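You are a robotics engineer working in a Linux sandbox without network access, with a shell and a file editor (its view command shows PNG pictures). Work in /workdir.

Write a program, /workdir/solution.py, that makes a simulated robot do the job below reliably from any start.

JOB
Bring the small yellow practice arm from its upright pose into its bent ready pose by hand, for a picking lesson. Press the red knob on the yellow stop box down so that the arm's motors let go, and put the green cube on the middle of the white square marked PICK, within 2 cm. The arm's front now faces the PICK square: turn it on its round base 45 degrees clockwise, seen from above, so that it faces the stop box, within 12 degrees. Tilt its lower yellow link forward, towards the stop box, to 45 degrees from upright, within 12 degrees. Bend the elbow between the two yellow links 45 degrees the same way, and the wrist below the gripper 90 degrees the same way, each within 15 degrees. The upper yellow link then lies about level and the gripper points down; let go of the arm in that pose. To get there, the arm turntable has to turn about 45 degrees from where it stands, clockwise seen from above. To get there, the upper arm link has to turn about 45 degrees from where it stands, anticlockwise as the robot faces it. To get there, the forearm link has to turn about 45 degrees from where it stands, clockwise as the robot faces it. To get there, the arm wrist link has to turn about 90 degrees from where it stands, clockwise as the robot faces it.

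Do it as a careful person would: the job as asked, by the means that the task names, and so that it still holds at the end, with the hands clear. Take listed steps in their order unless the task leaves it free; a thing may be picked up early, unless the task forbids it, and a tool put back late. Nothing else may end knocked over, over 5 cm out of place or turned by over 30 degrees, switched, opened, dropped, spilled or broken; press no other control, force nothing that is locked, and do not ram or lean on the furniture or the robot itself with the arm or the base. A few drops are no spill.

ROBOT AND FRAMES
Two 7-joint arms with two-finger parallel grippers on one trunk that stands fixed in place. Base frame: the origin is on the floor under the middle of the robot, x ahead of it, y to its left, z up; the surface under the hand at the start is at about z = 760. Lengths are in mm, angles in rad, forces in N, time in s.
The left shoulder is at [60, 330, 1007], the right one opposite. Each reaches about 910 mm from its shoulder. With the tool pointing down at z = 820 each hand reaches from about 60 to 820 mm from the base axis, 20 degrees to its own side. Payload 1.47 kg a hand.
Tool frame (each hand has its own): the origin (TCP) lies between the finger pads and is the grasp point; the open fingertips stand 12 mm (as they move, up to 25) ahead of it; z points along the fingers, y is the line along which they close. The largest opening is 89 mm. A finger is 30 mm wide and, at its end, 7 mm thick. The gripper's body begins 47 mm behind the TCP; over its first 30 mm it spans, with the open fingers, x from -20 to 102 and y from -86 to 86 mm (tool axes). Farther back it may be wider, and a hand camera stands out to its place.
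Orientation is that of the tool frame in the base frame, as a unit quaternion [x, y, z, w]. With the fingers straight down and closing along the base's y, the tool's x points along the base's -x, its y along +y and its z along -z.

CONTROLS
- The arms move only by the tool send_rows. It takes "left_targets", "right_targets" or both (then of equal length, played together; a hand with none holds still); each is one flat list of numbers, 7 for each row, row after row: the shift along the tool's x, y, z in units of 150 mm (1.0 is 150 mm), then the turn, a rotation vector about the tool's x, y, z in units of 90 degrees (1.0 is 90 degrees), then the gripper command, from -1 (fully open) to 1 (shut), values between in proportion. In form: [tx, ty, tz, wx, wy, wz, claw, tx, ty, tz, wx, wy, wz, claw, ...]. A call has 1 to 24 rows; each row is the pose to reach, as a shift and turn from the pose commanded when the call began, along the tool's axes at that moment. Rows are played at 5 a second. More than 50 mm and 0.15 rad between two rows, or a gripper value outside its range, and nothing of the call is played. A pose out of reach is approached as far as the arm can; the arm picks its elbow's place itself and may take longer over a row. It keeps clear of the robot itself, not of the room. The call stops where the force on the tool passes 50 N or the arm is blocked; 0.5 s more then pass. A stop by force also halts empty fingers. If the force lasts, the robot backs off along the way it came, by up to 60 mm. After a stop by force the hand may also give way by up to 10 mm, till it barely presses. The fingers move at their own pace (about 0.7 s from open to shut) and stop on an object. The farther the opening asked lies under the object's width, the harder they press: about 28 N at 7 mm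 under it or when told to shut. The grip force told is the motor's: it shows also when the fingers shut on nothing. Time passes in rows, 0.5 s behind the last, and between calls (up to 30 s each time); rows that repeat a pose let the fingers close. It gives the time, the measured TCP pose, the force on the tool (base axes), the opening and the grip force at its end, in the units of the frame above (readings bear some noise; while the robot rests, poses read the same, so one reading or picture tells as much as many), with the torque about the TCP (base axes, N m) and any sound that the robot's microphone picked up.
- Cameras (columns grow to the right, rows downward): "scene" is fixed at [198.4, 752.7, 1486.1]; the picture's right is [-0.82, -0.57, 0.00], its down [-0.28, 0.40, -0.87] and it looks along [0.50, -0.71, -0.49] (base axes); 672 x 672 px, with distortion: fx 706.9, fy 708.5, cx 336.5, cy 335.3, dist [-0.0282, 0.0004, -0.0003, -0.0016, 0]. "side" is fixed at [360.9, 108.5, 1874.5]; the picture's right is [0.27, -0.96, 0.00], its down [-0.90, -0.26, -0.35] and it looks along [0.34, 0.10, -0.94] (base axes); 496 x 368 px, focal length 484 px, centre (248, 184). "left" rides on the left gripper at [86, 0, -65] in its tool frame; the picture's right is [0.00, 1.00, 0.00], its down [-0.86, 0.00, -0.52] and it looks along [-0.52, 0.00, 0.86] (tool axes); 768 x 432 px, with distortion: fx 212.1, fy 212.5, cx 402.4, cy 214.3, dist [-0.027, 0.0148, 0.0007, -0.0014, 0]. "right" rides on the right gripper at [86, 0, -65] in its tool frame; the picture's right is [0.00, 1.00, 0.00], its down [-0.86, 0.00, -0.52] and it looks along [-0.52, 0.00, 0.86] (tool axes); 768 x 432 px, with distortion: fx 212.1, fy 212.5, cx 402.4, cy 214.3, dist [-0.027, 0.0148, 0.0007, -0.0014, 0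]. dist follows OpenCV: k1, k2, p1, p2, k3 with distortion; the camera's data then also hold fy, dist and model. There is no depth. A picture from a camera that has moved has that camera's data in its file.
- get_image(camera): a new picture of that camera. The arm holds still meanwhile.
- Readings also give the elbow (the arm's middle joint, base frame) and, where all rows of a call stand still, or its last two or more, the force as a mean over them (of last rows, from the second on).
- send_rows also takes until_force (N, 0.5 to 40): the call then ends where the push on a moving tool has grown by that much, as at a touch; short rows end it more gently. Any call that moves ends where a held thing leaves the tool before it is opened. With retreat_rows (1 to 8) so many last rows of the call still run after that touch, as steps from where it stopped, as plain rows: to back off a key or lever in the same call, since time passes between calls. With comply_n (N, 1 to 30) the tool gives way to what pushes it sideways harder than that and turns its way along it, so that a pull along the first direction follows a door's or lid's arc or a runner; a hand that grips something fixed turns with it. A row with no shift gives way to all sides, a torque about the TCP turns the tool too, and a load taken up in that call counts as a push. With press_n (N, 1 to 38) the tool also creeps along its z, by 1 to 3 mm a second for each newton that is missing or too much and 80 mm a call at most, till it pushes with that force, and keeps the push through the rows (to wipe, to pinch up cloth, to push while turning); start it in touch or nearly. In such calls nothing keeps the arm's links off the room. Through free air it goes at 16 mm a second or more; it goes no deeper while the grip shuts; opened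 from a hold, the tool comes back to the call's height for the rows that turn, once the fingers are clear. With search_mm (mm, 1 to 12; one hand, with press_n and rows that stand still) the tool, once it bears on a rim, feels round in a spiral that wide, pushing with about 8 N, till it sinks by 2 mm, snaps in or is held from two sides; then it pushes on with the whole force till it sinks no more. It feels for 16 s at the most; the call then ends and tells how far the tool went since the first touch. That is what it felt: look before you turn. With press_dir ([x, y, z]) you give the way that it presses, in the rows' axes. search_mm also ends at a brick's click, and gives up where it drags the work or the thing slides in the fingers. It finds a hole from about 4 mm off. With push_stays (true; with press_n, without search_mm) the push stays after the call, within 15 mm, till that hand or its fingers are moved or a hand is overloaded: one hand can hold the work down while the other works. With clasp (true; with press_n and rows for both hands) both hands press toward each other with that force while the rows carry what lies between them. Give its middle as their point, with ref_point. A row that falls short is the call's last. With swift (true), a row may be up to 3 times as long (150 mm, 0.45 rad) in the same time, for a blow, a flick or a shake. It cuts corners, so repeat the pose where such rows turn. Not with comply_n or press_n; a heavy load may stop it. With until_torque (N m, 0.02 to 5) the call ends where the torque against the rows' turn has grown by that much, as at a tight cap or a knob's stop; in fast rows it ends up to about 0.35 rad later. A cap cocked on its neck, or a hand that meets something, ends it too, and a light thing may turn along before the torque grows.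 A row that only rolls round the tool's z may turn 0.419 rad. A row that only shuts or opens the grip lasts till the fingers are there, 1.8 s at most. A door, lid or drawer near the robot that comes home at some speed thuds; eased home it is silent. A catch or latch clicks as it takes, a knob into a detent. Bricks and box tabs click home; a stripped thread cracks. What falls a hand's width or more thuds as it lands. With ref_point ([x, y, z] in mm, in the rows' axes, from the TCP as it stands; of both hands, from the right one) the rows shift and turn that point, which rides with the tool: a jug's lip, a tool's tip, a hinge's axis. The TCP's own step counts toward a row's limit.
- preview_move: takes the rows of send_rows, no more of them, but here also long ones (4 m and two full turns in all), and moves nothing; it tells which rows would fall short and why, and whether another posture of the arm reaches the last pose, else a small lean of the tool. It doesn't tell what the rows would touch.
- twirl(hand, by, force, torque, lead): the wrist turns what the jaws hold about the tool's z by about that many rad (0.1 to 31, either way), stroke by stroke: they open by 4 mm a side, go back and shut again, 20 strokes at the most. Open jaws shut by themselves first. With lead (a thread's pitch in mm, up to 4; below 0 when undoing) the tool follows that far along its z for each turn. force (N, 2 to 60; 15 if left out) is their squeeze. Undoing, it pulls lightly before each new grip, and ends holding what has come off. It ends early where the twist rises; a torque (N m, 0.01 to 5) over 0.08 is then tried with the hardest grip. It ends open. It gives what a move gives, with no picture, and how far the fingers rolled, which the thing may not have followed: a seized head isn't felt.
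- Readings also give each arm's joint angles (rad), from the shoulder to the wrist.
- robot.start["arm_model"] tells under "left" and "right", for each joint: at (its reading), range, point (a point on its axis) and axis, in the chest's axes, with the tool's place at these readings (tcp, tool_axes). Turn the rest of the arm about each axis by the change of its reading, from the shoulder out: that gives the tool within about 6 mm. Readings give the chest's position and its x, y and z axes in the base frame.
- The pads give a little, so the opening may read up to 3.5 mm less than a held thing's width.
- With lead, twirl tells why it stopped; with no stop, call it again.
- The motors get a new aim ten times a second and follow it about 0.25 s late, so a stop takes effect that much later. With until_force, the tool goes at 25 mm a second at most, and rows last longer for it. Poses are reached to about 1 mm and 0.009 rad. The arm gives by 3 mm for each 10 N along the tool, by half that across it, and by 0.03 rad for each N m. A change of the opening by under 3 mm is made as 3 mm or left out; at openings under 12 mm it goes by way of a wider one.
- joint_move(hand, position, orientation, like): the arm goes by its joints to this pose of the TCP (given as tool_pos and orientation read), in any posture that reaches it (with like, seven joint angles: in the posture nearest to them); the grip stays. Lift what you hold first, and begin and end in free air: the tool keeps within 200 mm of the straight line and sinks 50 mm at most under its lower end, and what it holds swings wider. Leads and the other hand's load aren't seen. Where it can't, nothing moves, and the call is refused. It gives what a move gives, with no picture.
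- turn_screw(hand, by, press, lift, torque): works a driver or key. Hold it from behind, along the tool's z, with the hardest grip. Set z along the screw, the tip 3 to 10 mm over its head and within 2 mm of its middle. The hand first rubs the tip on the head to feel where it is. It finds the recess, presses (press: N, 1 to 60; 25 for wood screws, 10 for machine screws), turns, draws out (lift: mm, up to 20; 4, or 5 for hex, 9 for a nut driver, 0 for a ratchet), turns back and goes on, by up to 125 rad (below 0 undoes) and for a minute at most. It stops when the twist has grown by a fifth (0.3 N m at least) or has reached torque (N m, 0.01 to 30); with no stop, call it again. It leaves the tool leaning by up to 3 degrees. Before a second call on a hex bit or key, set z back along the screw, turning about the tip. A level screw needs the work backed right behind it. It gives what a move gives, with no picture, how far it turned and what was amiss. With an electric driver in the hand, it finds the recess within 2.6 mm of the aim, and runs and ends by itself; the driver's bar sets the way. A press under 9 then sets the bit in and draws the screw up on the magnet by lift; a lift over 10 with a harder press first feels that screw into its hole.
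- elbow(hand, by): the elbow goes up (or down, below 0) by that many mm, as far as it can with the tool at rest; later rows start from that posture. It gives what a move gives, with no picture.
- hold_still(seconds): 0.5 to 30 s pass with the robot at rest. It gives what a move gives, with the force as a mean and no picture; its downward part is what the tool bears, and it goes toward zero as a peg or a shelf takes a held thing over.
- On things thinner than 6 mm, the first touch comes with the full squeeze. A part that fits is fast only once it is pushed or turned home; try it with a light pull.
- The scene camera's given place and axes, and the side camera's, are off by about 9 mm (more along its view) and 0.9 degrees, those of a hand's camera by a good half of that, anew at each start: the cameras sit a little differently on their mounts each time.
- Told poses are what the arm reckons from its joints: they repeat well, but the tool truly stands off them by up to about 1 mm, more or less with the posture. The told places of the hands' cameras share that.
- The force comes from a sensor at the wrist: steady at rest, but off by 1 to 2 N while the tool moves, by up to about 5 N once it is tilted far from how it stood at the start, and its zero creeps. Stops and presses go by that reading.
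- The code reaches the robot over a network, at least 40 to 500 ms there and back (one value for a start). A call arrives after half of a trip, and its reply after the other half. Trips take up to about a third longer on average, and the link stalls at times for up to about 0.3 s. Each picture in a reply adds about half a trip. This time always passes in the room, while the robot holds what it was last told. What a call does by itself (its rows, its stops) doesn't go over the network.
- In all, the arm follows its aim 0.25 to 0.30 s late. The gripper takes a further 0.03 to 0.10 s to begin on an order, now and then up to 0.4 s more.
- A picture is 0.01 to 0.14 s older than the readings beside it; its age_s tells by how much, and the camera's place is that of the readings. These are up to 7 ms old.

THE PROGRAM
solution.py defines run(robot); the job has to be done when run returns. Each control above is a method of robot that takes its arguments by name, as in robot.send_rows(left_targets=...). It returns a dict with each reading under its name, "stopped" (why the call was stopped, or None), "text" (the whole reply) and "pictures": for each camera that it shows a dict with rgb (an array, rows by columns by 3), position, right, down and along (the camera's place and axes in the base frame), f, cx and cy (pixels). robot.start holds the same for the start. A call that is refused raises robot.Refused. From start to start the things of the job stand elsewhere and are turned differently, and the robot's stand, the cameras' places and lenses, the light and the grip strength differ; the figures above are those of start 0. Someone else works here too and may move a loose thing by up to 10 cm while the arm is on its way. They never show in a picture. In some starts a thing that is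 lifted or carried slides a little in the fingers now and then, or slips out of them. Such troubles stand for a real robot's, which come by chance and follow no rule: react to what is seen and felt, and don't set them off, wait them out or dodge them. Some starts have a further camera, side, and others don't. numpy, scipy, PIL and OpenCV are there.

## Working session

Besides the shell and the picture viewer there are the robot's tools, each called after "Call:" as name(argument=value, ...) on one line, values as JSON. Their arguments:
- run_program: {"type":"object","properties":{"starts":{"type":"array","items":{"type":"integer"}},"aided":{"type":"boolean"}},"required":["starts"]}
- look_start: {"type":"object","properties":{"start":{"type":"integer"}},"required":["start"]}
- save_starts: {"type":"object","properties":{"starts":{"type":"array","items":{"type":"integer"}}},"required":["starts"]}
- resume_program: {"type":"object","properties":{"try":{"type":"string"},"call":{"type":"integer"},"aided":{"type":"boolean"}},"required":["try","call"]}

Start 0 reads:
time_s: 0.0
left_tool_pos: [340.8, 193.3, 1251.2]
left_orientation: [0.0, 1.0, 0.0, 0.0]
left_wrist_force: [0.0, 0.0, 0.0]
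left_ft_torque: [0.0, 0.0, 0.0]
left_grip_width: 88.8
left_grip_force: 0.2
left_joint angles: [1.147, -0.417, -0.435, 1.545, -0.185, 1.972, -2.468]
left_elbow: [48.9, 407.9, 1294.0]
right_tool_pos: [307.6, -90.1, 1251.2]
right_orientation: [0.0, 1.0, 0.0, 0.0]
right_wrist_force: [0.0, 0.0, 0.0]
right_ft_torque: [0.0, 0.0, 0.0]
right_grip_width: 88.8
right_grip_force: 0.1
right_joint angles: [0.693, -0.257, 0.058, 1.463, 0.016, 1.936, -2.388]
right_elbow: [39.8, -343.0, 1303.9]
chest position: [0.1, -0.2, 1006.9]
chest axes: [[1.0, -0.0002, 0.0], [0.0002, 1.0, 0.0], [0.0, 0.0, 1.0]]
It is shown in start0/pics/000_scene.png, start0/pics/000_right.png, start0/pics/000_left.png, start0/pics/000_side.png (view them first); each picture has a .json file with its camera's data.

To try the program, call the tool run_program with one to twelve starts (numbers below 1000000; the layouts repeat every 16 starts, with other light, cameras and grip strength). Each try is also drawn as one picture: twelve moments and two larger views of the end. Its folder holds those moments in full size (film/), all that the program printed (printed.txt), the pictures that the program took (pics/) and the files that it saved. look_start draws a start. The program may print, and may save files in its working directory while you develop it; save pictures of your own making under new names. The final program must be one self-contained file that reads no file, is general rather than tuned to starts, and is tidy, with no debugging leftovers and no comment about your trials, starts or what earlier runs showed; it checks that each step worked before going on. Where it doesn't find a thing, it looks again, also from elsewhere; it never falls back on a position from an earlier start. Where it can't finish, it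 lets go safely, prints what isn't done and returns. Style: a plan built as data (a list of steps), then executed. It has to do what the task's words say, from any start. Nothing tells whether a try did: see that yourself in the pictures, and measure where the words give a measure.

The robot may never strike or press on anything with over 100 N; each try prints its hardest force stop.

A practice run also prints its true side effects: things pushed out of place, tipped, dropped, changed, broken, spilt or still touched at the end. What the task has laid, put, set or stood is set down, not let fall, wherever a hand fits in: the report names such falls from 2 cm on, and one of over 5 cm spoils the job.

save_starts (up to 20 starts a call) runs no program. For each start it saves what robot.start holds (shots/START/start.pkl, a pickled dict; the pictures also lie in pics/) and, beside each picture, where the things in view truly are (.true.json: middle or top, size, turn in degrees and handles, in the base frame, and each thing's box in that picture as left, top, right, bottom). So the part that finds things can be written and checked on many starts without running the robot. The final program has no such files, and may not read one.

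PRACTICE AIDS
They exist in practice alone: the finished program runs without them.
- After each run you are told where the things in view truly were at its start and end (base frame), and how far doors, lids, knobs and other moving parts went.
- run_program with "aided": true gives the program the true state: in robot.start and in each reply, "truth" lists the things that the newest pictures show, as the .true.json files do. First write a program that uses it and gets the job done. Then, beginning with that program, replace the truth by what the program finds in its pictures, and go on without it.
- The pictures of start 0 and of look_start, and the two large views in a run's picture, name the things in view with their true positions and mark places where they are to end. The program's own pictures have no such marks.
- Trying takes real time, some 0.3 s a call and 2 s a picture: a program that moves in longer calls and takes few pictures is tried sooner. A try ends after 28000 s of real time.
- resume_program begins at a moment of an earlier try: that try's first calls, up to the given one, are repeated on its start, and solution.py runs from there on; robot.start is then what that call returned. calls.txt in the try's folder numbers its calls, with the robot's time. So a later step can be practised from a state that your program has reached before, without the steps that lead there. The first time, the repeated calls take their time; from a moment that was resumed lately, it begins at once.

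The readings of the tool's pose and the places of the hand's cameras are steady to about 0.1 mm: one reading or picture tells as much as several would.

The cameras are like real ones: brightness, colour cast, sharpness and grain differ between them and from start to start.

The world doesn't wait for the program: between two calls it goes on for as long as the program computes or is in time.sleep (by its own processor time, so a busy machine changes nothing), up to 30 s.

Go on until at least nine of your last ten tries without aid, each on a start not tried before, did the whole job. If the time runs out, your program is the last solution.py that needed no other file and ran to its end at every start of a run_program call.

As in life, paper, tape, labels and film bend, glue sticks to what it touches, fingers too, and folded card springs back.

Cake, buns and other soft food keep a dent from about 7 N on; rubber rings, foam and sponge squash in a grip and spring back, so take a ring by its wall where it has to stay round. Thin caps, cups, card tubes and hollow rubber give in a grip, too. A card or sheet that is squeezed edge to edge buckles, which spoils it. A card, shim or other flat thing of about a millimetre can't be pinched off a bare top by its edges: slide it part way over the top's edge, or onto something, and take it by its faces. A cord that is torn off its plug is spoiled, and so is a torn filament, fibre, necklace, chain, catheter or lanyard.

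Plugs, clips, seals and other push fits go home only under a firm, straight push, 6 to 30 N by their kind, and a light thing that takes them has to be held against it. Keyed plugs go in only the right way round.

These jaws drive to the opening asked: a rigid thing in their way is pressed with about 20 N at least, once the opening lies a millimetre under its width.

```bash
cd /workdir && ls -laR . | head -60 && cat start0/pics/*.json
```

```text
.:
total 16
drwxr-xr-x  4 agent agent 4096 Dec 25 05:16 .
drwxr-xr-x 22 root  root  4096 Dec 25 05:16 ..
drwxr-xr-x  2 agent agent 4096 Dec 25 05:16 pics
drwxr-xr-x  3 agent agent 4096 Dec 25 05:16 start0

./pics:
total 8
drwxr-xr-x 2 agent agent 4096 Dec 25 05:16 .
drwxr-xr-x 4 agent agent 4096 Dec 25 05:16 ..

./start0:
total 12
drwxr-xr-x 3 agent agent 4096 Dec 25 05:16 .
drwxr-xr-x 4 agent agent 4096 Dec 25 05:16 ..
drwxr-xr-x 2 agent agent 4096 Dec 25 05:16 pics

./start0/pics:
total 1644
drwxr-xr-x 2 agent agent   4096 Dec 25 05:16 .
drwxr-xr-x 3 agent agent   4096 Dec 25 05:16 ..
-rw-r--r-- 1 agent agent    273 Jan  1  1970 000_left.json
-rw-r--r-- 1 agent agent 395137 Jan  1  1970 000_left.png
-rw-r--r-- 1 agent agent    273 Jan  1  1970 000_right.json
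-rw-r--r-- 1 agent agent 425511 Jan  1  1970 000_right.png
-rw-r--r-- 1 agent agent    275 Jan  1  1970 000_scene.json
-rw-r--r-- 1 agent agent 529748 Jan  1  1970 000_scene.png
-rw-r--r-- 1 agent agent    196 Jan  1  1970 000_side.json
-rw-r--r-- 1 agent agent 299685 Jan  1  1970 000_side.png
{"position": [254.3, 192.9, 1315.3], "right": [0.0016, 1.0, -0.0008], "down": [0.8564, -0.0009, 0.5163], "along": [0.5163, -0.0015, -0.8564], "f": 212.1, "cx": 402.4, "cy": 214.3, "fy": 212.5, "dist": [-0.027, 0.0148, 0.0007, -0.0014, 0], "model": "radial", "age_s": 0.023}{"position": [221.1, -89.5, 1316.7], "right": [0.0014, 1.0, -0.0017], "down": [0.8563, -0.0003, 0.5165], "along": [0.5165, -0.0022, -0.8563], "f": 212.1, "cx": 402.4, "cy": 214.3, "fy": 212.5, "dist": [-0.027, 0.0148, 0.0007, -0.0014, 0], "model": "radial", "age_s": 0.037}{"position": [198.4, 752.7, 1486.1], "right": [-0.8211, -0.5708, 0.0], "down": [-0.2815, 0.4049, -0.87], "along": [0.4966, -0.7143, -0.4931], "f": 706.9, "cx": 336.5, "cy": 335.3, "fy": 708.5, "dist": [-0.0282, 0.0004, -0.0003, -0.0016, 0], "model": "radial", "age_s": 0.084}{"position": [360.9, 108.5, 1874.5], "right": [0.2749, -0.9615, 0.0], "down": [-0.8992, -0.2571, -0.3541], "along": [0.3404, 0.0973, -0.9352], "f": 484.3, "cx": 248.0, "cy": 184.0, "age_s": 0.046}
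```

View /workdir/start0/pics/000_scene.png

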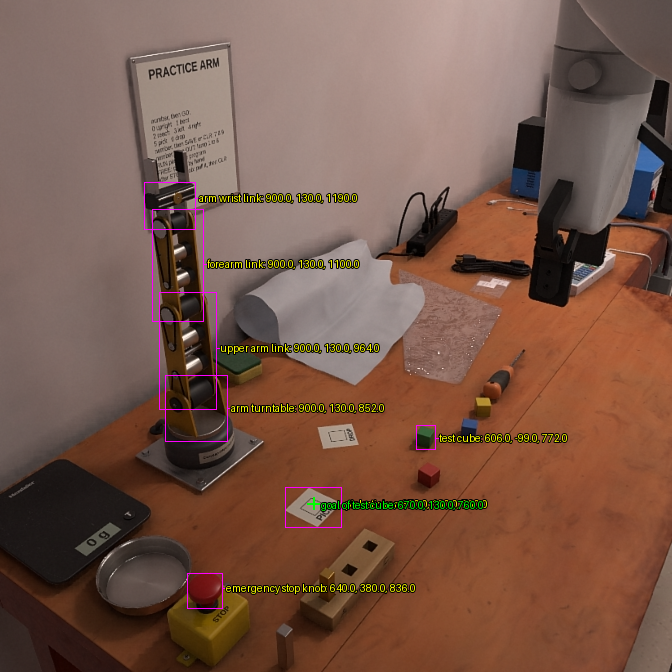

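View /workdir/start0/pics/000_right.png

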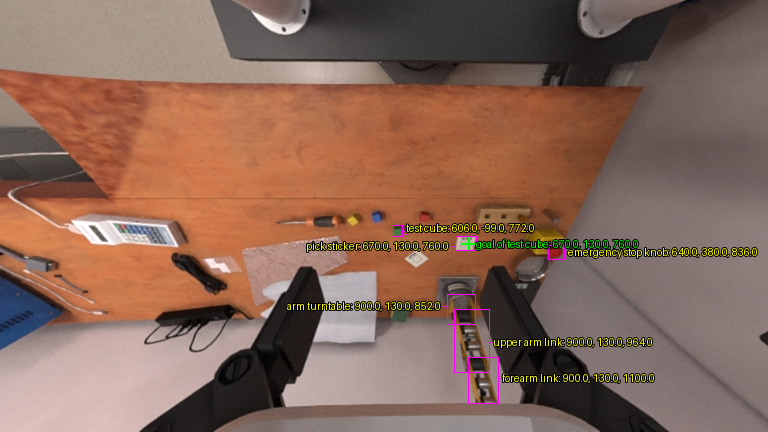

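View /workdir/start0/pics/000_left.png

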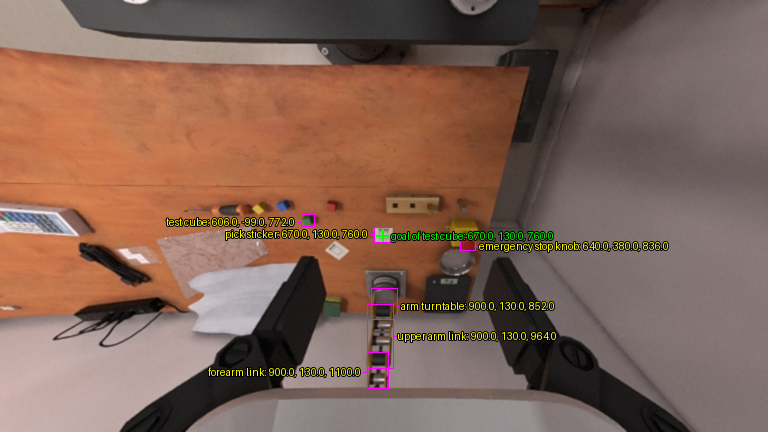

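View /workdir/start0/pics/000_side.png

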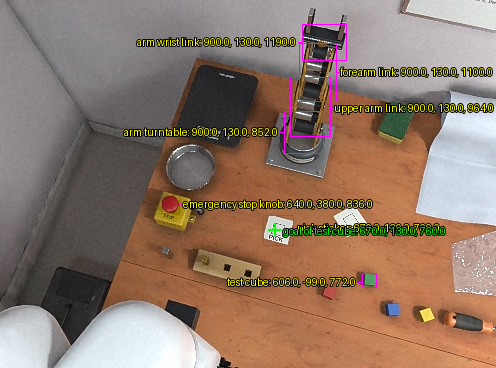

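Call:
save_starts(starts=[0,1,2,3,4,5,6,7,8,9,10,11,12,13,14,15])

```text
shots/0: start.pkl, pics/000_scene.true.json, pics/000_right.true.json, pics/000_left.true.json, pics/000_side.true.json
shots/1: start.pkl, pics/000_scene.true.json, pics/000_right.true.json, pics/000_left.true.json, pics/000_side.true.json
shots/2: start.pkl, pics/000_scene.true.json, pics/000_right.true.json, pics/000_left.true.json, pics/000_side.true.json
shots/3: start.pkl, pics/000_scene.true.json, pics/000_right.true.json, pics/000_left.true.json, pics/000_side.true.json
shots/4: start.pkl, pics/000_scene.true.json, pics/000_right.true.json, pics/000_left.true.json, pics/000_side.true.json
shots/5: start.pkl, pics/000_scene.true.json, pics/000_right.true.json, pics/000_left.true.json, pics/000_side.true.json
shots/6: start.pkl, pics/000_scene.true.json, pics/000_right.true.json, pics/000_left.true.json, pics/000_side.true.json
shots/7: start.pkl, pics/000_scene.true.json, pics/000_right.true.json, pics/000_left.true.json, pics/000_side.true.json
shots/8: start.pkl, pics/000_scene.true.json, pics/000_right.true.json, pics/000_left.true.json, pics/000_side.true.json
shots/9: start.pkl, pics/000_scene.true.json, pics/000_right.true.json, pics/000_left.true.json, pics/000_side.true.json
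shots/10: start.pkl, pics/000_scene.true.json, pics/000_right.true.json, pics/000_left.true.json, pics/000_side.true.json
shots/11: start.pkl, pics/000_scene.true.json, pics/000_right.true.json, pics/000_left.true.json, pics/000_side.true.json
shots/12: start.pkl, pics/000_scene.true.json, pics/000_right.true.json, pics/000_left.true.json, pics/000_side.true.json
shots/13: start.pkl, pics/000_scene.true.json, pics/000_right.true.json, pics/000_left.true.json, pics/000_side.true.json
shots/14: start.pkl, pics/000_scene.true.json, pics/000_right.true.json, pics/000_left.true.json, pics/000_side.true.json
shots/15: start.pkl, pics/000_scene.true.json, pics/000_right.true.json, pics/000_left.true.json, pics/000_side.true.json
```

```bash
cd /workdir && ls -R . | head -80; nproc; free -g; python3 -c "import cv2, scipy, numpy, sys; print(cv2.__version__, scipy.__version__, numpy.__version__, sys.version)"; pip list 2>/dev/null | head -80
```

```text
.:
pics
shots
start0

./pics:

./shots:
0
1
10
11
12
13
14
15
2
3
4
5
6
7
8
9

./shots/0:
pics
start.pkl

./shots/0/pics:
000_left.json
000_left.png
000_left.true.json
000_right.json
000_right.png
000_right.true.json
000_scene.json
000_scene.png
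000_scene.true.json
000_side.json
000_side.png
000_side.true.json

./shots/1:
pics
start.pkl

./shots/1/pics:
000_left.json
000_left.png
000_left.true.json
000_right.json
000_right.png
000_right.true.json
000_scene.json
000_scene.png
000_scene.true.json
000_side.json
000_side.png
000_side.true.json

./shots/10:
pics
start.pkl

./shots/10/pics:
000_left.json
000_left.png
000_left.true.json
000_right.json
000_right.png
000_right.true.json
000_scene.json
000_scene.png
000_scene.true.json
000_side.json
000_side.png
000_side.true.json

./shots/11:
2
               total        used        free      shared  buff/cache   available
Mem:               3           0           3           0           0           3
Swap:              0           0           0
4.12.0 1.16.1 2.3.5 3.13.15 (main, Aug  5 2026, 12:25:43) [GCC 15.3.0]
```

```bash
cd /workdir && cat shots/0/pics/000_scene.true.json; echo; python3 -c "
import pickle
d=pickle.load(open('shots/0/start.pkl','rb'))
for k,v in d.items():
    if k=='pictures':
        for c,p in v.items(): print(c,{a:(b.shape if a=='rgb' else b) for a,b in p.items()})
    else: print(k,repr(v))
"
```

```text
{"time_s": 0.0, "things": [{"name": "emergency stop knob", "centre": [640.0, 380.0, 836.0], "handles": [[640.0, 380.0, 843.0]], "moves": "slides", "axis": [0.0, 0.0, -1.0], "now": 0.0, "shut_open": [0.0, 7.0], "box": [187, 573, 222, 608]}, {"name": "test cube", "centre": [606.0, -99.0, 772.0], "size": [25.0, 25.0, 25.0], "yaw": -82.0, "tilt": 0, "foot_top_z": [760.0, 785.0], "box": [416, 425, 435, 449]}, {"name": "pick sticker", "top": [670.0, 130.0, 760.0], "size": [36.0, 36.0], "yaw": -90.0, "box": [285, 487, 341, 527]}, {"name": "arm turntable", "centre": [900.0, 130.0, 852.0], "moves": "turns", "axis": [0.0, 0.0, 1.0], "pivot": [900.0,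 130.0, 820.0], "now": 0.0, "shut_open": [0.0, 90.0], "box": [165, 375, 227, 441]}, {"name": "upper arm link", "centre": [900.0, 130.0, 964.0], "moves": "turns", "axis": [0.0, -1.0, 0.0], "pivot": [900.0, 130.0, 875.0], "now": -0.0, "shut_open": [0.0, 85.0], "box": [159, 292, 216, 409]}, {"name": "forearm link", "centre": [900.0, 130.0, 1100.0], "moves": "turns", "axis": [0.0, -1.0, 0.0], "pivot": [900.0, 130.0, 1025.0], "now": -0.0, "shut_open": [0.0, 120.0], "box": [152, 209, 203, 321]}, {"name": "arm wrist link", "centre": [900.0, 130.0, 1190.0], "moves": "turns", "axis": [0.0, -1.0, 0.0], "pivot": [900.0, 130.0, 1155.0], "now": -0.0, "shut_open": [0.0, 90.0], "box": [144, 182, 195, 229]}]}
stopped None
text 'time_s: 0.0\nleft_tool_pos: [340.8, 193.3, 1251.2]\nleft_orientation: [0.0, 1.0, 0.0, 0.0]\nleft_wrist_force: [0.0, 0.0, 0.0]\nleft_ft_torque: [0.0, 0.0, 0.0]\nleft_grip_width: 88.8\nleft_grip_force: 0.2\nleft_joint angles: [1.147, -0.417, -0.435, 1.545, -0.185, 1.972, -2.468]\nleft_elbow: [48.9, 407.9, 1294.0]\nright_tool_pos: [307.6, -90.1, 1251.2]\nright_orientation: [0.0, 1.0, 0.0, 0.0]\nright_wrist_force: [0.0, 0.0, 0.0]\nright_ft_torque: [0.0, 0.0, 0.0]\nright_grip_width: 88.8\nright_grip_force: 0.1\nright_joint angles: [0.693, -0.257, 0.058, 1.463, 0.016, 1.936, -2.388]\nright_elbow: [39.8, -343.0, 1303.9]\nchest position: [0.1, -0.2, 1006.9]\nchest axes: [[1.0, -0.0002, 0.0], [0.0002, 1.0, 0.0], [0.0, 0.0, 1.0]]'
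time_s 0.0
left_tool_pos [340.8, 193.3, 1251.2]
left_orientation [0.0, 1.0, 0.0, 0.0]
left_wrist_force [0.0, 0.0, 0.0]
left_ft_torque [0.0, 0.0, 0.0]
left_grip_width 88.8
left_grip_force 0.2
left_joint angles [1.147, -0.417, -0.435, 1.545, -0.185, 1.972, -2.468]
left_elbow [48.9, 407.9, 1294.0]
right_tool_pos [307.6, -90.1, 1251.2]
right_orientation [0.0, 1.0, 0.0, 0.0]
right_wrist_force [0.0, 0.0, 0.0]
right_ft_torque [0.0, 0.0, 0.0]
right_grip_width 88.8
right_grip_force 0.1
right_joint angles [0.693, -0.257, 0.058, 1.463, 0.016, 1.936, -2.388]
right_elbow [39.8, -343.0, 1303.9]
chest position [0.1, -0.2, 1006.9]
chest axes [[1.0, -0.0002, 0.0], [0.0002, 1.0, 0.0], [0.0, 0.0, 1.0]]
scene {'position': array([ 198.4,  752.7, 1486.1]), 'right': array([-0.8211, -0.5708,  0.    ]), 'down': array([-0.2815,  0.4049, -0.87  ]), 'along': array([ 0.4966, -0.7143, -0.4931]), 'f': 706.9, 'cx': 336.5, 'cy': 335.3, 'fy': 708.5, 'dist': array([-0.0282,  0.0004, -0.0003, -0.0016,  0.    ]), 'model': 'radial', 'age_s': 0.084, 'rgb': (672, 672, 3)}
right {'position': array([ 221.1,  -89.5, 1316.7]), 'right': array([ 0.0014,  1.    , -0.0017]), 'down': array([ 8.563e-01, -3.000e-04,  5.165e-01]), 'along': array([ 0.5165, -0.0022, -0.8563]), 'f': 212.1, 'cx': 402.4, 'cy': 214.3, 'fy': 212.5, 'dist': array([-0.027 ,  0.0148,  0.0007, -0.0014,  0.    ]), 'model': 'radial', 'age_s': 0.037, 'rgb': (432, 768, 3)}
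left {'position': array([ 254.3,  192.9, 1315.3]), 'right': array([ 1.6e-03,  1.0e+00, -8.0e-04]), 'down': array([ 0.8564, -0.0009,  0.5163]), 'along': array([ 0.5163, -0.0015, -0.8564]), 'f': 212.1, 'cx': 402.4, 'cy': 214.3, 'fy': 212.5, 'dist': array([-0.027 ,  0.0148,  0.0007, -0.0014,  0.    ]), 'model': 'radial', 'age_s': 0.023, 'rgb': (432, 768, 3)}
side {'position': array([ 360.9,  108.5, 1874.5]), 'right': array([ 0.2749, -0.9615,  0.    ]), 'down': array([-0.8992, -0.2571, -0.3541]), 'along': array([ 0.3404,  0.0973, -0.9352]), 'f': 484.3, 'cx': 248.0, 'cy': 184.0, 'age_s': 0.046, 'rgb': (368, 496, 3)}
arm_model {'left': {'at': [1.14686, -0.41713, -0.43389, 1.54531, -0.1857, 1.97275, -2.46877], 'range': [[-3.05433, 3.05433], [-2.02458, 2.05949], [-3.05433, 3.05433], [-0.05236, 3.15905], [-3.05433, 3.05433], [-1.65806, 3.10669], [-3.05433, 3.05433]], 'point': [[60.0, 330.0, 0.0], [60.0, 330.0, 0.0], [11.2, 438.2, 267.9], [49.2, 407.6, 287.2], [281.4, 240.9, 491.1], [281.4, 240.9, 491.1], [340.8, 193.5, 394.1]], 'axis': [[0.0, 0.0, -1.0], [0.9115, 0.4113, 0.0], [0.1666, -0.3693, -0.9143], [0.6689, 0.7235, -0.1703], [-0.7199, 0.5736, -0.3908], [0.6233, 0.782, -0.0003], [0.0006, -0.0001, 1.0]], 'slides': [False, False, False, False, False, False, False], 'tcp': [340.7, 193.5, 244.3], 'tool_axes': [[-1.0, 0.0, 0.0006], [0.0, 1.0, 0.0001], [-0.0006, 0.0001, -1.0]]}, 'right': {'at': [0.69255, -0.25656, 0.0576, 1.46311, 0.01553, 1.93522, -2.38744], 'range': [[-3.05433, 3.05433], [-2.02458, 2.05949], [-3.05433, 3.05433], [-0.05236, 3.15905], [-3.05433, 3.05433], [-1.65806, 3.10669], [-3.05433, 3.05433]], 'point': [[60.0, -330.0, 0.0], [60.0, -330.0, 0.0], [2.8, -377.5, 283.4], [39.9, -342.8, 296.7], [252.3, -141.7, 491.0], [252.3, -141.7, 491.0], [307.7, -89.7, 393.9]],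 'axis': [[0.0, 0.0, 1.0], [-0.6385, 0.7696, 0.0], [-0.1953, -0.162, 0.9673], [-0.6803, 0.7328, -0.0146], [0.6814, 0.6397, 0.3558], [-0.6844, 0.7291, -0.0001], [-0.0005, -0.0006, -1.0]], 'slides': [False, False, False, False, False, False, False], 'tcp': [307.6, -89.8, 244.1], 'tool_axes': [[-1.0, 0.0004, 0.0005], [0.0004, 1.0, -0.0006], [-0.0005, -0.0006, -1.0]]}}
```

```bash
cd /workdir && python3 -c "
import json,pickle
for s in range(16):
    T={}
    for c in ['scene','side','left','right']:
        try: j=json.load(open(f'shots/{s}/pics/000_{c}.true.json'))
        except Exception as e: continue
        L=j if isinstance(j,list) else j.get('things',j)
        for t in L: T[t['name']]=t
    d=pickle.load(open(f'shots/{s}/start.pkl','rb'))
    print('---',s,d['left_tool_pos'],d['right_tool_pos'],d.get('chest position'),list(d['pictures']), d['pictures']['scene']['position'])
    for n,t in T.items(): print('  ',n,{k:v for k,v in t.items() if k not in('name','box')})
" | cut -c1-260 | head -90
```

```text
--- 0 [340.8, 193.3, 1251.2] [307.6, -90.1, 1251.2] [0.1, -0.2, 1006.9] ['scene', 'right', 'left', 'side'] [ 198.4  752.7 1486.1]
   emergency stop knob {'centre': [640.0, 380.0, 836.0], 'handles': [[640.0, 380.0, 843.0]], 'moves': 'slides', 'axis': [0.0, 0.0, -1.0], 'now': 0.0, 'shut_open': [0.0, 7.0]}
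   test cube {'centre': [606.0, -99.0, 772.0], 'size': [25.0, 25.0, 25.0], 'yaw': -82.0, 'tilt': 0, 'foot_top_z': [760.0, 785.0]}
   pick sticker {'top': [670.0, 130.0, 760.0], 'size': [36.0, 36.0], 'yaw': -90.0}
   arm turntable {'centre': [900.0, 130.0, 852.0], 'moves': 'turns', 'axis': [0.0, 0.0, 1.0], 'pivot': [900.0, 130.0, 820.0], 'now': 0.0, 'shut_open': [0.0, 90.0]}
   upper arm link {'centre': [900.0, 130.0, 964.0], 'moves': 'turns', 'axis': [0.0, -1.0, 0.0], 'pivot': [900.0, 130.0, 875.0], 'now': -0.0, 'shut_open': [0.0, 85.0]}
   forearm link {'centre': [900.0, 130.0, 1100.0], 'moves': 'turns', 'axis': [0.0, -1.0, 0.0], 'pivot': [900.0, 130.0, 1025.0], 'now': -0.0, 'shut_open': [0.0, 120.0]}
   arm wrist link {'centre': [900.0, 130.0, 1190.0], 'moves': 'turns', 'axis': [0.0, -1.0, 0.0], 'pivot': [900.0, 130.0, 1155.0], 'now': -0.0, 'shut_open': [0.0, 90.0]}
--- 1 [321.4, 223.8, 1274.0] [314.3, -62.9, 1251.5] [-0.0, 0.0, 1007.0] ['scene', 'right', 'left', 'side'] [  78.9 -615.  1816.7]
   emergency stop knob {'centre': [640.0, 330.0, 836.0], 'handles': [[640.0, 330.0, 843.0]], 'moves': 'slides', 'axis': [0.0, 0.0, -1.0], 'now': 0.0, 'shut_open': [0.0, 7.0]}
   test cube {'centre': [532.0, -60.0, 772.0], 'size': [25.0, 25.0, 25.0], 'yaw': -154.0, 'tilt': 0, 'foot_top_z': [760.0, 785.0]}
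   pick sticker {'top': [670.0, 80.0, 760.0], 'size': [36.0, 36.0], 'yaw': -90.0}
   arm turntable {'centre': [900.0, 80.0, 852.0], 'moves': 'turns', 'axis': [0.0, 0.0, 1.0], 'pivot': [900.0, 80.0, 820.0], 'now': 0.0, 'shut_open': [0.0, 90.0]}
   upper arm link {'centre': [900.0, 80.0, 964.0], 'moves': 'turns', 'axis': [0.0, -1.0, 0.0], 'pivot': [900.0, 80.0, 875.0], 'now': -0.0, 'shut_open': [0.0, 85.0]}
   forearm link {'centre': [900.0, 80.0, 1100.0], 'moves': 'turns', 'axis': [0.0, -1.0, 0.0], 'pivot': [900.0, 80.0, 1025.0], 'now': -0.0, 'shut_open': [0.0, 120.0]}
   arm wrist link {'centre': [900.0, 80.0, 1190.0], 'moves': 'turns', 'axis': [0.0, -1.0, 0.0], 'pivot': [900.0, 80.0, 1155.0], 'now': -0.0, 'shut_open': [0.0, 90.0]}
--- 2 [249.9, 200.0, 1316.2] [313.1, -67.3, 1251.3] [-0.0, -0.2, 1007.0] ['scene', 'right', 'left', 'side'] [ 279.   749.2 1538.7]
   emergency stop knob {'centre': [640.0, 380.0, 836.0], 'handles': [[640.0, 380.0, 843.0]], 'moves': 'slides', 'axis': [0.0, 0.0, -1.0], 'now': 0.0, 'shut_open': [0.0, 7.0]}
   test cube {'centre': [587.0, -179.0, 772.0], 'size': [25.0, 25.0, 25.0], 'yaw': -1.0, 'tilt': 0, 'foot_top_z': [760.0, 785.0]}
   pick sticker {'top': [670.0, 130.0, 760.0], 'size': [36.0, 36.0], 'yaw': -90.0}
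   arm turntable {'centre': [900.0, 130.0, 852.0], 'moves': 'turns', 'axis': [0.0, 0.0, 1.0], 'pivot': [900.0, 130.0, 820.0], 'now': 0.0, 'shut_open': [0.0, 90.0]}
   upper arm link {'centre': [900.0, 130.0, 964.0], 'moves': 'turns', 'axis': [0.0, -1.0, 0.0], 'pivot': [900.0, 130.0, 875.0], 'now': -0.0, 'shut_open': [0.0, 85.0]}
   forearm link {'centre': [900.0, 130.0, 1100.0], 'moves': 'turns', 'axis': [0.0, -1.0, 0.0], 'pivot': [900.0, 130.0, 1025.0], 'now': -0.0, 'shut_open': [0.0, 120.0]}
   arm wrist link {'centre': [900.0, 130.0, 1190.0], 'moves': 'turns', 'axis': [0.0, -1.0, 0.0], 'pivot': [900.0, 130.0, 1155.0], 'now': -0.0, 'shut_open': [0.0, 90.0]}
--- 3 [271.7, 169.5, 1318.0] [311.6, -76.0, 1251.2] [-0.0, 0.1, 1007.0] ['scene', 'right', 'left', 'side'] [ 277.2  637.3 1661.5]
   emergency stop knob {'centre': [640.0, 380.0, 836.0], 'handles': [[640.0, 380.0, 843.0]], 'moves': 'slides', 'axis': [0.0, 0.0, -1.0], 'now': 0.0, 'shut_open': [0.0, 7.0]}
   test cube {'centre': [607.0, -62.0, 772.0], 'size': [25.0, 25.0, 25.0], 'yaw': 65.0, 'tilt': 0, 'foot_top_z': [760.0, 785.0]}
   pick sticker {'top': [670.0, 130.0, 760.0], 'size': [36.0, 36.0], 'yaw': -90.0}
   arm turntable {'centre': [900.0, 130.0, 852.0], 'moves': 'turns', 'axis': [0.0, 0.0, 1.0], 'pivot': [900.0, 130.0, 820.0], 'now': 0.0, 'shut_open': [0.0, 90.0]}
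   upper arm link {'centre': [900.0, 130.0, 964.0], 'moves': 'turns', 'axis': [0.0, -1.0, 0.0], 'pivot': [900.0, 130.0, 875.0], 'now': -0.0, 'shut_open': [0.0, 85.0]}
   forearm link {'centre': [900.0, 130.0, 1100.0], 'moves': 'turns', 'axis': [0.0, -1.0, 0.0], 'pivot': [900.0, 130.0, 1025.0], 'now': -0.0, 'shut_open': [0.0, 120.0]}
   arm wrist link {'centre': [900.0, 130.0, 1190.0], 'moves': 'turns', 'axis': [0.0, -1.0, 0.0], 'pivot': [900.0, 130.0, 1155.0], 'now': -0.0, 'shut_open': [0.0, 90.0]}
--- 4 [366.8, 138.6, 1251.0] [348.0, -178.6, 1251.3] [0.2, 0.0, 1006.9] ['scene', 'right', 'left', 'side'] [ 241.3  651.1 1517.4]
   emergency stop knob {'centre': [640.0, 230.0, 836.0], 'handles': [[640.0, 230.0, 843.0]], 'moves': 'slides', 'axis': [0.0, 0.0, -1.0], 'now': 0.0, 'shut_open': [0.0, 7.0]}
   test cube {'centre': [368.0, -192.0, 772.0], 'size': [25.0, 25.0, 25.0], 'yaw': -85.0, 'tilt': 0, 'foot_top_z': [760.0, 785.0]}
   pick sticker {'top': [670.0, -20.0, 760.0], 'size': [36.0, 36.0], 'yaw': -90.0}
   arm turntable {'centre': [900.0, -20.0, 852.0], 'moves': 'turns', 'axis': [0.0, 0.0, 1.0], 'pivot': [900.0, -20.0, 820.0], 'now': 0.0, 'shut_open': [0.0, 90.0]}
   upper arm link {'centre': [900.0, -20.0, 964.0], 'moves': 'turns', 'axis': [0.0, -1.0, 0.0], 'pivot': [900.0, -20.0, 875.0], 'now': -0.0, 'shut_open': [0.0, 85.0]}
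   forearm link {'centre': [900.0, -20.0, 1100.0], 'moves': 'turns', 'axis': [0.0, -1.0, 0.0], 'pivot': [900.0, -20.0, 1025.0], 'now': -0.0, 'shut_open': [0.0, 120.0]}
   arm wrist link {'centre': [900.0, -20.0, 1190.0], 'moves': 'turns', 'axis': [0.0, -1.0, 0.0], 'pivot': [900.0, -20.0, 1155.0], 'now': -0.0, 'shut_open': [0.0, 90.0]}
--- 5 [277.6, 160.9, 1250.5] [368.2, -133.7, 1251.0] [-0.2, -0.1, 1006.8] ['scene', 'right', 'left', 'side'] [ -32.2  807.3 1709.6]
   emergency stop knob {'centre': [640.0, 280.0, 836.0], 'handles': [[640.0, 280.0, 843.0]], 'moves': 'slides', 'axis': [0.0, 0.0, -1.0], 'now': 0.0, 'shut_open': [0.0, 7.0]}
   test cube {'centre': [635.0, -128.0, 772.0], 'size': [25.0, 25.0, 25.0], 'yaw': -146.0, 'tilt': 0, 'foot_top_z': [760.0, 785.0]}
   pick sticker {'top': [670.0, 30.0, 760.0], 'size': [36.0, 36.0], 'yaw': -90.0}
   arm turntable {'centre': [900.0, 30.0, 852.0], 'moves': 'turns', 'axis': [0.0, 0.0, 1.0], 'pivot': [900.0, 30.0, 820.0], 'now': 0.0, 'shut_open': [0.0, 90.0]}
   upper arm link {'centre': [900.0, 30.0, 964.0], 'moves': 'turns', 'axis': [0.0, -1.0, 0.0], 'pivot': [900.0, 30.0, 875.0], 'now': -0.0, 'shut_open': [0.0, 85.0]}
   forearm link {'centre': [900.0, 30.0, 1100.0], 'moves': 'turns', 'axis': [0.0, -1.0, 0.0], 'pivot': [900.0, 30.0, 1025.0], 'now': -0.0, 'shut_open': [0.0, 120.0]}
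   arm wrist link {'centre': [900.0, 30.0, 1190.0], 'moves': 'turns', 'axis': [0.0, -1.0, 0.0], 'pivot': [900.0, 30.0, 1155.0], 'now': -0.0, 'shut_open': [0.0, 90.0]}
--- 6 [334.3, 202.5, 1251.3] [459.5, -59.7, 1251.0] [-0.0, 0.1, 1006.9] ['scene', 'right', 'left', 'side'] [ 190.1  564.2 1611.8]
   emergency stop knob {'centre': [640.0, 380.0, 836.0], 'handles': [[640.0, 380.0, 843.0]], 'moves': 'slides', 'axis': [0.0, 0.0, -1.0], 'now': 0.0, 'shut_open': [0.0, 7.0]}
   test cube {'centre': [510.0, -132.0, 772.0], 'size': [25.0, 25.0, 25.0], 'yaw': 109.0, 'tilt': 0, 'foot_top_z': [760.0, 785.0]}
   pick sticker {'top': [670.0, 130.0, 760.0], 'size': [36.0, 36.0], 'yaw': -90.0}
   arm turntable {'centre': [900.0, 130.0, 852.0], 'moves': 'turns', 'axis': [0.0, 0.0, 1.0], 'pivot': [900.0, 130.0, 820.0], 'now': 0.0, 'shut_open': [0.0, 90.0]}
   upper arm link {'centre': [900.0, 130.0, 964.0], 'moves': 'turns', 'axis': [0.0, -1.0, 0.0], 'pivot': [900.0, 130.0, 875.0], 'now': -0.0, 'shut_open': [0.0, 85.0]}
   forearm link {'centre': [900.0, 130.0, 1100.0], 'moves': 'turns', 'axis': [0.0, -1.0, 0.0], 'pivot': [900.0, 130.0, 1025.0], 'now': -0.0, 'shut_open': [0.0, 120.0]}
   arm wrist link {'centre': [900.0, 130.0, 1190.0], 'moves': 'turns', 'axis': [0.0, -1.0, 0.0], 'pivot': [900.0, 130.0, 1155.0], 'now': -0.0, 'shut_open': [0.0, 90.0]}
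--- 7 [365.3, 141.6, 1251.2] [303.9, -102.0, 1276.4] [-0.1, 0.1, 1007.0] ['scene', 'right', 'left', 'side'] [ 286.7 -564.7 1622. ]
   emergency stop knob {'centre': [640.0, 230.0, 836.0], 'handles': [[640.0, 230.0, 843.0]], 'moves': 'slides', 'axis': [0.0, 0.0, -1.0], 'now': 0.0, 'shut_open': [0.0, 7.0]}
   test cube {'centre': [565.0, -322.0, 772.0], 'size': [25.0, 25.0, 25.0], 'yaw': -100.0, 'tilt': 0, 'foot_top_z': [760.0, 785.0]}
   pick sticker {'top': [670.0, -20.0, 760.0], 'size': [36.0, 36.0], 'yaw': -90.0}
   arm turntable {'centre': [900.0, -20.0, 852.0], 'moves': 'turns', 'axis': [0.0, 0.0, 1.0], 'pivot': [900.0, -20.0, 820.0], 'now': 0.0, 'shut_open': [0.0, 90.0]}
   upper arm link {'centre': [900.0, -20.0, 964.0], 'moves': 'turns', 'axis': [0.0, -1.0, 0.0], 'pivot': [900.0, -20.0, 875.0], 'now': -0.0, 'shut_open': [0.0, 85.0]}
   forearm link {'centre': [900.0, -20.0, 1100.0], 'moves': 'turns', 'axis': [0.0, -1.0, 0.0], 'pivot': [900.0, -20.0, 1025.0], 'now': -0.0, 'shut_open': [0.0, 120.0]}
   arm wrist link {'centre': [900.0, -20.0, 1190.0], 'moves': 'turns', 'axis': [0.0, -1.0, 0.0], 'pivot': [900.0, -20.0, 1155.0], 'now': -0.0, 'shut_open': [0.0, 90.0]}
--- 8 [272.3, 169.3, 1297.0] [311.6, -75.6, 1251.6] [0.1, -0.0, 1007.0] ['scene', 'right', 'left', 'side'] [ 237.1 -335.2 1668.2]
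   emergency stop knob {'centre': [640.0, 330.0, 836.0], 'handles': [[640.0, 330.0, 843.0]], 'moves': 'slides', 'axis': [0.0, 0.0, -1.0], 'now': 0.0, 'shut_open': [0.0, 7.0]}
   test cube {'centre': [605.0, -83.0, 772.0], 'size': [25.0, 25.0, 25.0], 'yaw': 69.0, 'tilt': 0, 'foot_top_z': [760.0, 785.0]}
   pick sticker {'top': [670.0, 80.0, 760.0], 'size': [36.0, 36.0], 'yaw': -90.0}
   arm turntable {'centre': [900.0, 80.0, 852.0], 'moves': 'turns', 'axis': [0.0, 0.0, 1.0], 'pivot': [900.0, 80.0, 820.0], 'now': 0.0, 'shut_open': [0.0, 90.0]}
   upper arm link {'centre': [900.0, 80.0, 964.0], 'moves': 'turns', 'axis': [0.0, -1.0, 0.0], 'pivot': [900.0, 80.0, 875.0], 'now': -0.0, 'shut_open': [0.0, 85.0]}
   forearm link {'centre': [900.0, 80.0, 1100.0], 'moves': 'turns', 'axis': [0.0, -1.0, 0.0], 'pivot': [900.0, 80.0, 1025.0], 'now': -0.0, 'shut_open': [0.0, 120.0]}
   arm wrist link {'centre': [900.0, 80.0, 1190.0], 'moves': 'turns', 'axis': [0.0, -1.0, 0.0], 'pivot': [900.0, 80.0, 1155.0], 'now': -0.0, 'shut_open': [0.0, 90.0]}
--- 9 [332.7, 206.1, 1251.3] [310.1, -82.0, 1283.1] [-0.1, -0.0, 1007.0] ['scene', 'right', 'left', 'side'] [ -39.2  643.7 1972. ]
   emergency stop knob {'centre': [640.0, 380.0, 836.0], 'handles': [[640.0, 380.0, 843.0]], 'moves': 'slides', 'axis': [0.0, 0.0, -1.0], 'now': 0.0, 'shut_open': [0.0, 7.0]}
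   test cube {'centre': [618.0, 25.0, 772.0], 'size': [25.0, 25.0, 25.0], 'yaw': 144.0, 'tilt': 0, 'foot_top_z': [760.0, 785.0]}
   pick sticker {'top': [670.0, 130.0, 760.0], 'size': [36.0, 36.0], 'yaw': -90.0}
   arm turntable {'centre': [900.0, 130.0, 852.0], 'moves': 'turns', 'axis': [0.0, 0.0, 1.0], 'pivot': [900.0, 130.0, 820.0], 'now': 0.0, 'shut_open': [0.0, 90.0]}
   upper arm link {'centre': [900.0, 130.0, 964.0], 'moves': 'turns', 'axis': [0.0, -1.0, 0.0], 'pivot': [900.0, 130.0, 875.0], 'now': -0.0, 'shut_open': [0.0, 85.0]}
   forearm link {'centre': [900.0, 130.0, 1100.0], 'moves': 'turns', 'axis': [0.0, -1.0, 0.0], 'pivot': [900.0, 130.0, 1025.0], 'now': -0.0, 'shut_open': [0.0, 120.0]}
   arm wrist link {'centre': [900.0, 130.0, 1190.0], 'moves': 'turns', 'axis': [0.0, -1.0, 0.0], 'pivot': [900.0, 130.0, 1155.0], 'now': -0.0, 'shut_open': [0.0, 90.0]}
--- 10 [262.2, 184.3, 1310.4] [311.5, -75.8, 1251.8] [0.1, -0.0, 1007.0] ['scene', 'right', 'left', 'side'] [ 202.5  611.6 1615.9]
   emergency stop knob {'centre': [640.0, 380.0, 836.0], 'handles': [[640.0, 380.0, 843.0]], 'moves': 'slides', 'axis': [0.0, 0.0, -1.0], 'now': 0.0, 'shut_open': [0.0, 7.0]}
   test cube {'centre': [626.0, -193.0, 772.0], 'size': [25.0, 25.0, 25.0], 'yaw': 54.0, 'tilt': 0, 'foot_top_z': [760.0, 785.0]}
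   pick sticker {'top': [670.0, 130.0, 760.0], 'size': [36.0, 36.0], 'yaw': -90.0}
   arm turntable {'centre': [900.0, 130.0, 852.0], 'moves': 'turns', 'axis': [0.0, 0.0, 1.0], 'pivot': [900.0, 130.0, 820.0], 'now': 0.0, 'shut_open': [0.0, 90.0]}
   upper arm link {'centre': [900.0, 130.0, 964.0], 'moves': 'turns', 'axis': [0.0, -1.0, 0.0], 'pivot': [900.0, 130.0, 875.0], 'now': -0.0, 'shut_open': [0.0, 85.0]}
   forearm link {'centre': [900.0, 130.0, 1100.0], 'moves': 'turns', 'axis': [0.0, -1.0, 0.0], 'pivot': [900.0, 130.0, 1025.0], 'now': -0.0, 'shut_open': [0.0, 120.0]}
   arm wrist link {'centre': [900.0, 130.0, 1190.0], 'moves': 'turns', 'axis': [0.0, -1.0, 0.0], 'pivot': [900.0, 130.0, 1155.0], 'now': -0.0, 'shut_open': [0.0, 90.0]}
--- 11 [350.0, 175.5, 1250.9] [305.6, -96.9, 1251.3] [-0.0, 0.1, 1007.3] ['scene', 'right', 'left', 'side'] [ 269.2  604.5 1576.1]
   emergency stop knob {'centre': [640.0, 330.0, 836.0], 'handles': [[640.0, 330.0, 843.0]], 'moves': 'slides', 'axis': [0.0, 0.0, -1.0], 'now': 0.0, 'shut_open': [0.0, 7.0]}
```

```bash
cd /workdir && mkdir -p view && python3 -c "
import json,pickle,cv2,numpy as np
for s in range(16):
    T={}
    for c in ['scene','side','left','right']:
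        try: j=json.load(open(f'shots/{s}/pics/000_{c}.true.json'))
        except Exception as e: continue
        for t in j['things']: T[t['name']]=t
    d=pickle.load(open(f'shots/{s}/start.pkl','rb'))
    print(s,'knob',T['emergency stop knob']['centre'],'cube',T['test cube']['centre'],T['test cube']['yaw'],'pick',T['pick sticker']['top'],'arm',T['arm turntable']['pivot'],T['upper arm link']['axis'],{c:p['rgb'].shape[:2] for c,p in d['pictures'].items()},round(d['pictures']['left']['f']))
for k in range(4):
    ims=[]
    for s in range(4*k,4*k+4):
        d=pickle.load(open(f'shots/{s}/start.pkl','rb'))
        im=d['pictures']['scene']['rgb'][:,:,::-1].copy()
        im=cv2.resize(im,(672,672))
        cv2.putText(im,str(s),(10,30),0,1,(0,255,255),2)
        ims.append(im)
    cv2.imwrite(f'view/scenes{k}.png',np.vstack([np.hstack(ims[:2]),np.hstack(ims[2:])]))
"
```

```text
0 knob [640.0, 380.0, 836.0] cube [606.0, -99.0, 772.0] -82.0 pick [670.0, 130.0, 760.0] arm [900.0, 130.0, 820.0] [0.0, -1.0, 0.0] {'scene': (672, 672), 'right': (432, 768), 'left': (432, 768), 'side': (368, 496)} 212
1 knob [640.0, 330.0, 836.0] cube [532.0, -60.0, 772.0] -154.0 pick [670.0, 80.0, 760.0] arm [900.0, 80.0, 820.0] [0.0, -1.0, 0.0] {'scene': (672, 672), 'right': (432, 768), 'left': (432, 768), 'side': (368, 496)} 212
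2 knob [640.0, 380.0, 836.0] cube [587.0, -179.0, 772.0] -1.0 pick [670.0, 130.0, 760.0] arm [900.0, 130.0, 820.0] [0.0, -1.0, 0.0] {'scene': (672, 672), 'right': (432, 768), 'left': (432, 768), 'side': (368, 496)} 212
3 knob [640.0, 380.0, 836.0] cube [607.0, -62.0, 772.0] 65.0 pick [670.0, 130.0, 760.0] arm [900.0, 130.0, 820.0] [0.0, -1.0, 0.0] {'scene': (672, 672), 'right': (432, 768), 'left': (432, 768), 'side': (368, 496)} 212
4 knob [640.0, 230.0, 836.0] cube [368.0, -192.0, 772.0] -85.0 pick [670.0, -20.0, 760.0] arm [900.0, -20.0, 820.0] [0.0, -1.0, 0.0] {'scene': (672, 672), 'right': (432, 768), 'left': (432, 768), 'side': (368, 496)} 212
5 knob [640.0, 280.0, 836.0] cube [635.0, -128.0, 772.0] -146.0 pick [670.0, 30.0, 760.0] arm [900.0, 30.0, 820.0] [0.0, -1.0, 0.0] {'scene': (672, 672), 'right': (432, 768), 'left': (432, 768), 'side': (368, 496)} 212
6 knob [640.0, 380.0, 836.0] cube [510.0, -132.0, 772.0] 109.0 pick [670.0, 130.0, 760.0] arm [900.0, 130.0, 820.0] [0.0, -1.0, 0.0] {'scene': (672, 672), 'right': (432, 768), 'left': (432, 768), 'side': (368, 496)} 212
7 knob [640.0, 230.0, 836.0] cube [565.0, -322.0, 772.0] -100.0 pick [670.0, -20.0, 760.0] arm [900.0, -20.0, 820.0] [0.0, -1.0, 0.0] {'scene': (672, 672), 'right': (432, 768), 'left': (432, 768), 'side': (368, 496)} 212
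8 knob [640.0, 330.0, 836.0] cube [605.0, -83.0, 772.0] 69.0 pick [670.0, 80.0, 760.0] arm [900.0, 80.0, 820.0] [0.0, -1.0, 0.0] {'scene': (672, 672), 'right': (432, 768), 'left': (432, 768), 'side': (368, 496)} 212
9 knob [640.0, 380.0, 836.0] cube [618.0, 25.0, 772.0] 144.0 pick [670.0, 130.0, 760.0] arm [900.0, 130.0, 820.0] [0.0, -1.0, 0.0] {'scene': (672, 672), 'right': (432, 768), 'left': (432, 768), 'side': (368, 496)} 212
10 knob [640.0, 380.0, 836.0] cube [626.0, -193.0, 772.0] 54.0 pick [670.0, 130.0, 760.0] arm [900.0, 130.0, 820.0] [0.0, -1.0, 0.0] {'scene': (672, 672), 'right': (432, 768), 'left': (432, 768), 'side': (368, 496)} 212
11 knob [640.0, 330.0, 836.0] cube [538.0, -202.0, 772.0] 79.0 pick [670.0, 80.0, 760.0] arm [900.0, 80.0, 820.0] [0.0, -1.0, 0.0] {'scene': (672, 672), 'right': (432, 768), 'left': (432, 768), 'side': (368, 496)} 212
12 knob [640.0, 330.0, 836.0] cube [581.0, -91.0, 772.0] -53.0 pick [670.0, 80.0, 760.0] arm [900.0, 80.0, 820.0] [0.0, -1.0, 0.0] {'scene': (672, 672), 'right': (432, 768), 'left': (432, 768), 'side': (368, 496)} 212
13 knob [640.0, 380.0, 836.0] cube [509.0, -8.0, 772.0] -108.0 pick [670.0, 130.0, 760.0] arm [900.0, 130.0, 820.0] [0.0, -1.0, 0.0] {'scene': (672, 672), 'right': (432, 768), 'left': (432, 768), 'side': (368, 496)} 212
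14 knob [640.0, 230.0, 836.0] cube [632.0, -255.0, 772.0] -163.0 pick [670.0, -20.0, 760.0] arm [900.0, -20.0, 820.0] [0.0, -1.0, 0.0] {'scene': (672, 672), 'right': (432, 768), 'left': (432, 768), 'side': (368, 496)} 212
15 knob [640.0, 330.0, 836.0] cube [615.0, -182.0, 772.0] 90.0 pick [670.0, 80.0, 760.0] arm [900.0, 80.0, 820.0] [0.0, -1.0, 0.0] {'scene': (672, 672), 'right': (432, 768), 'left': (432, 768), 'side': (368, 496)} 212
```

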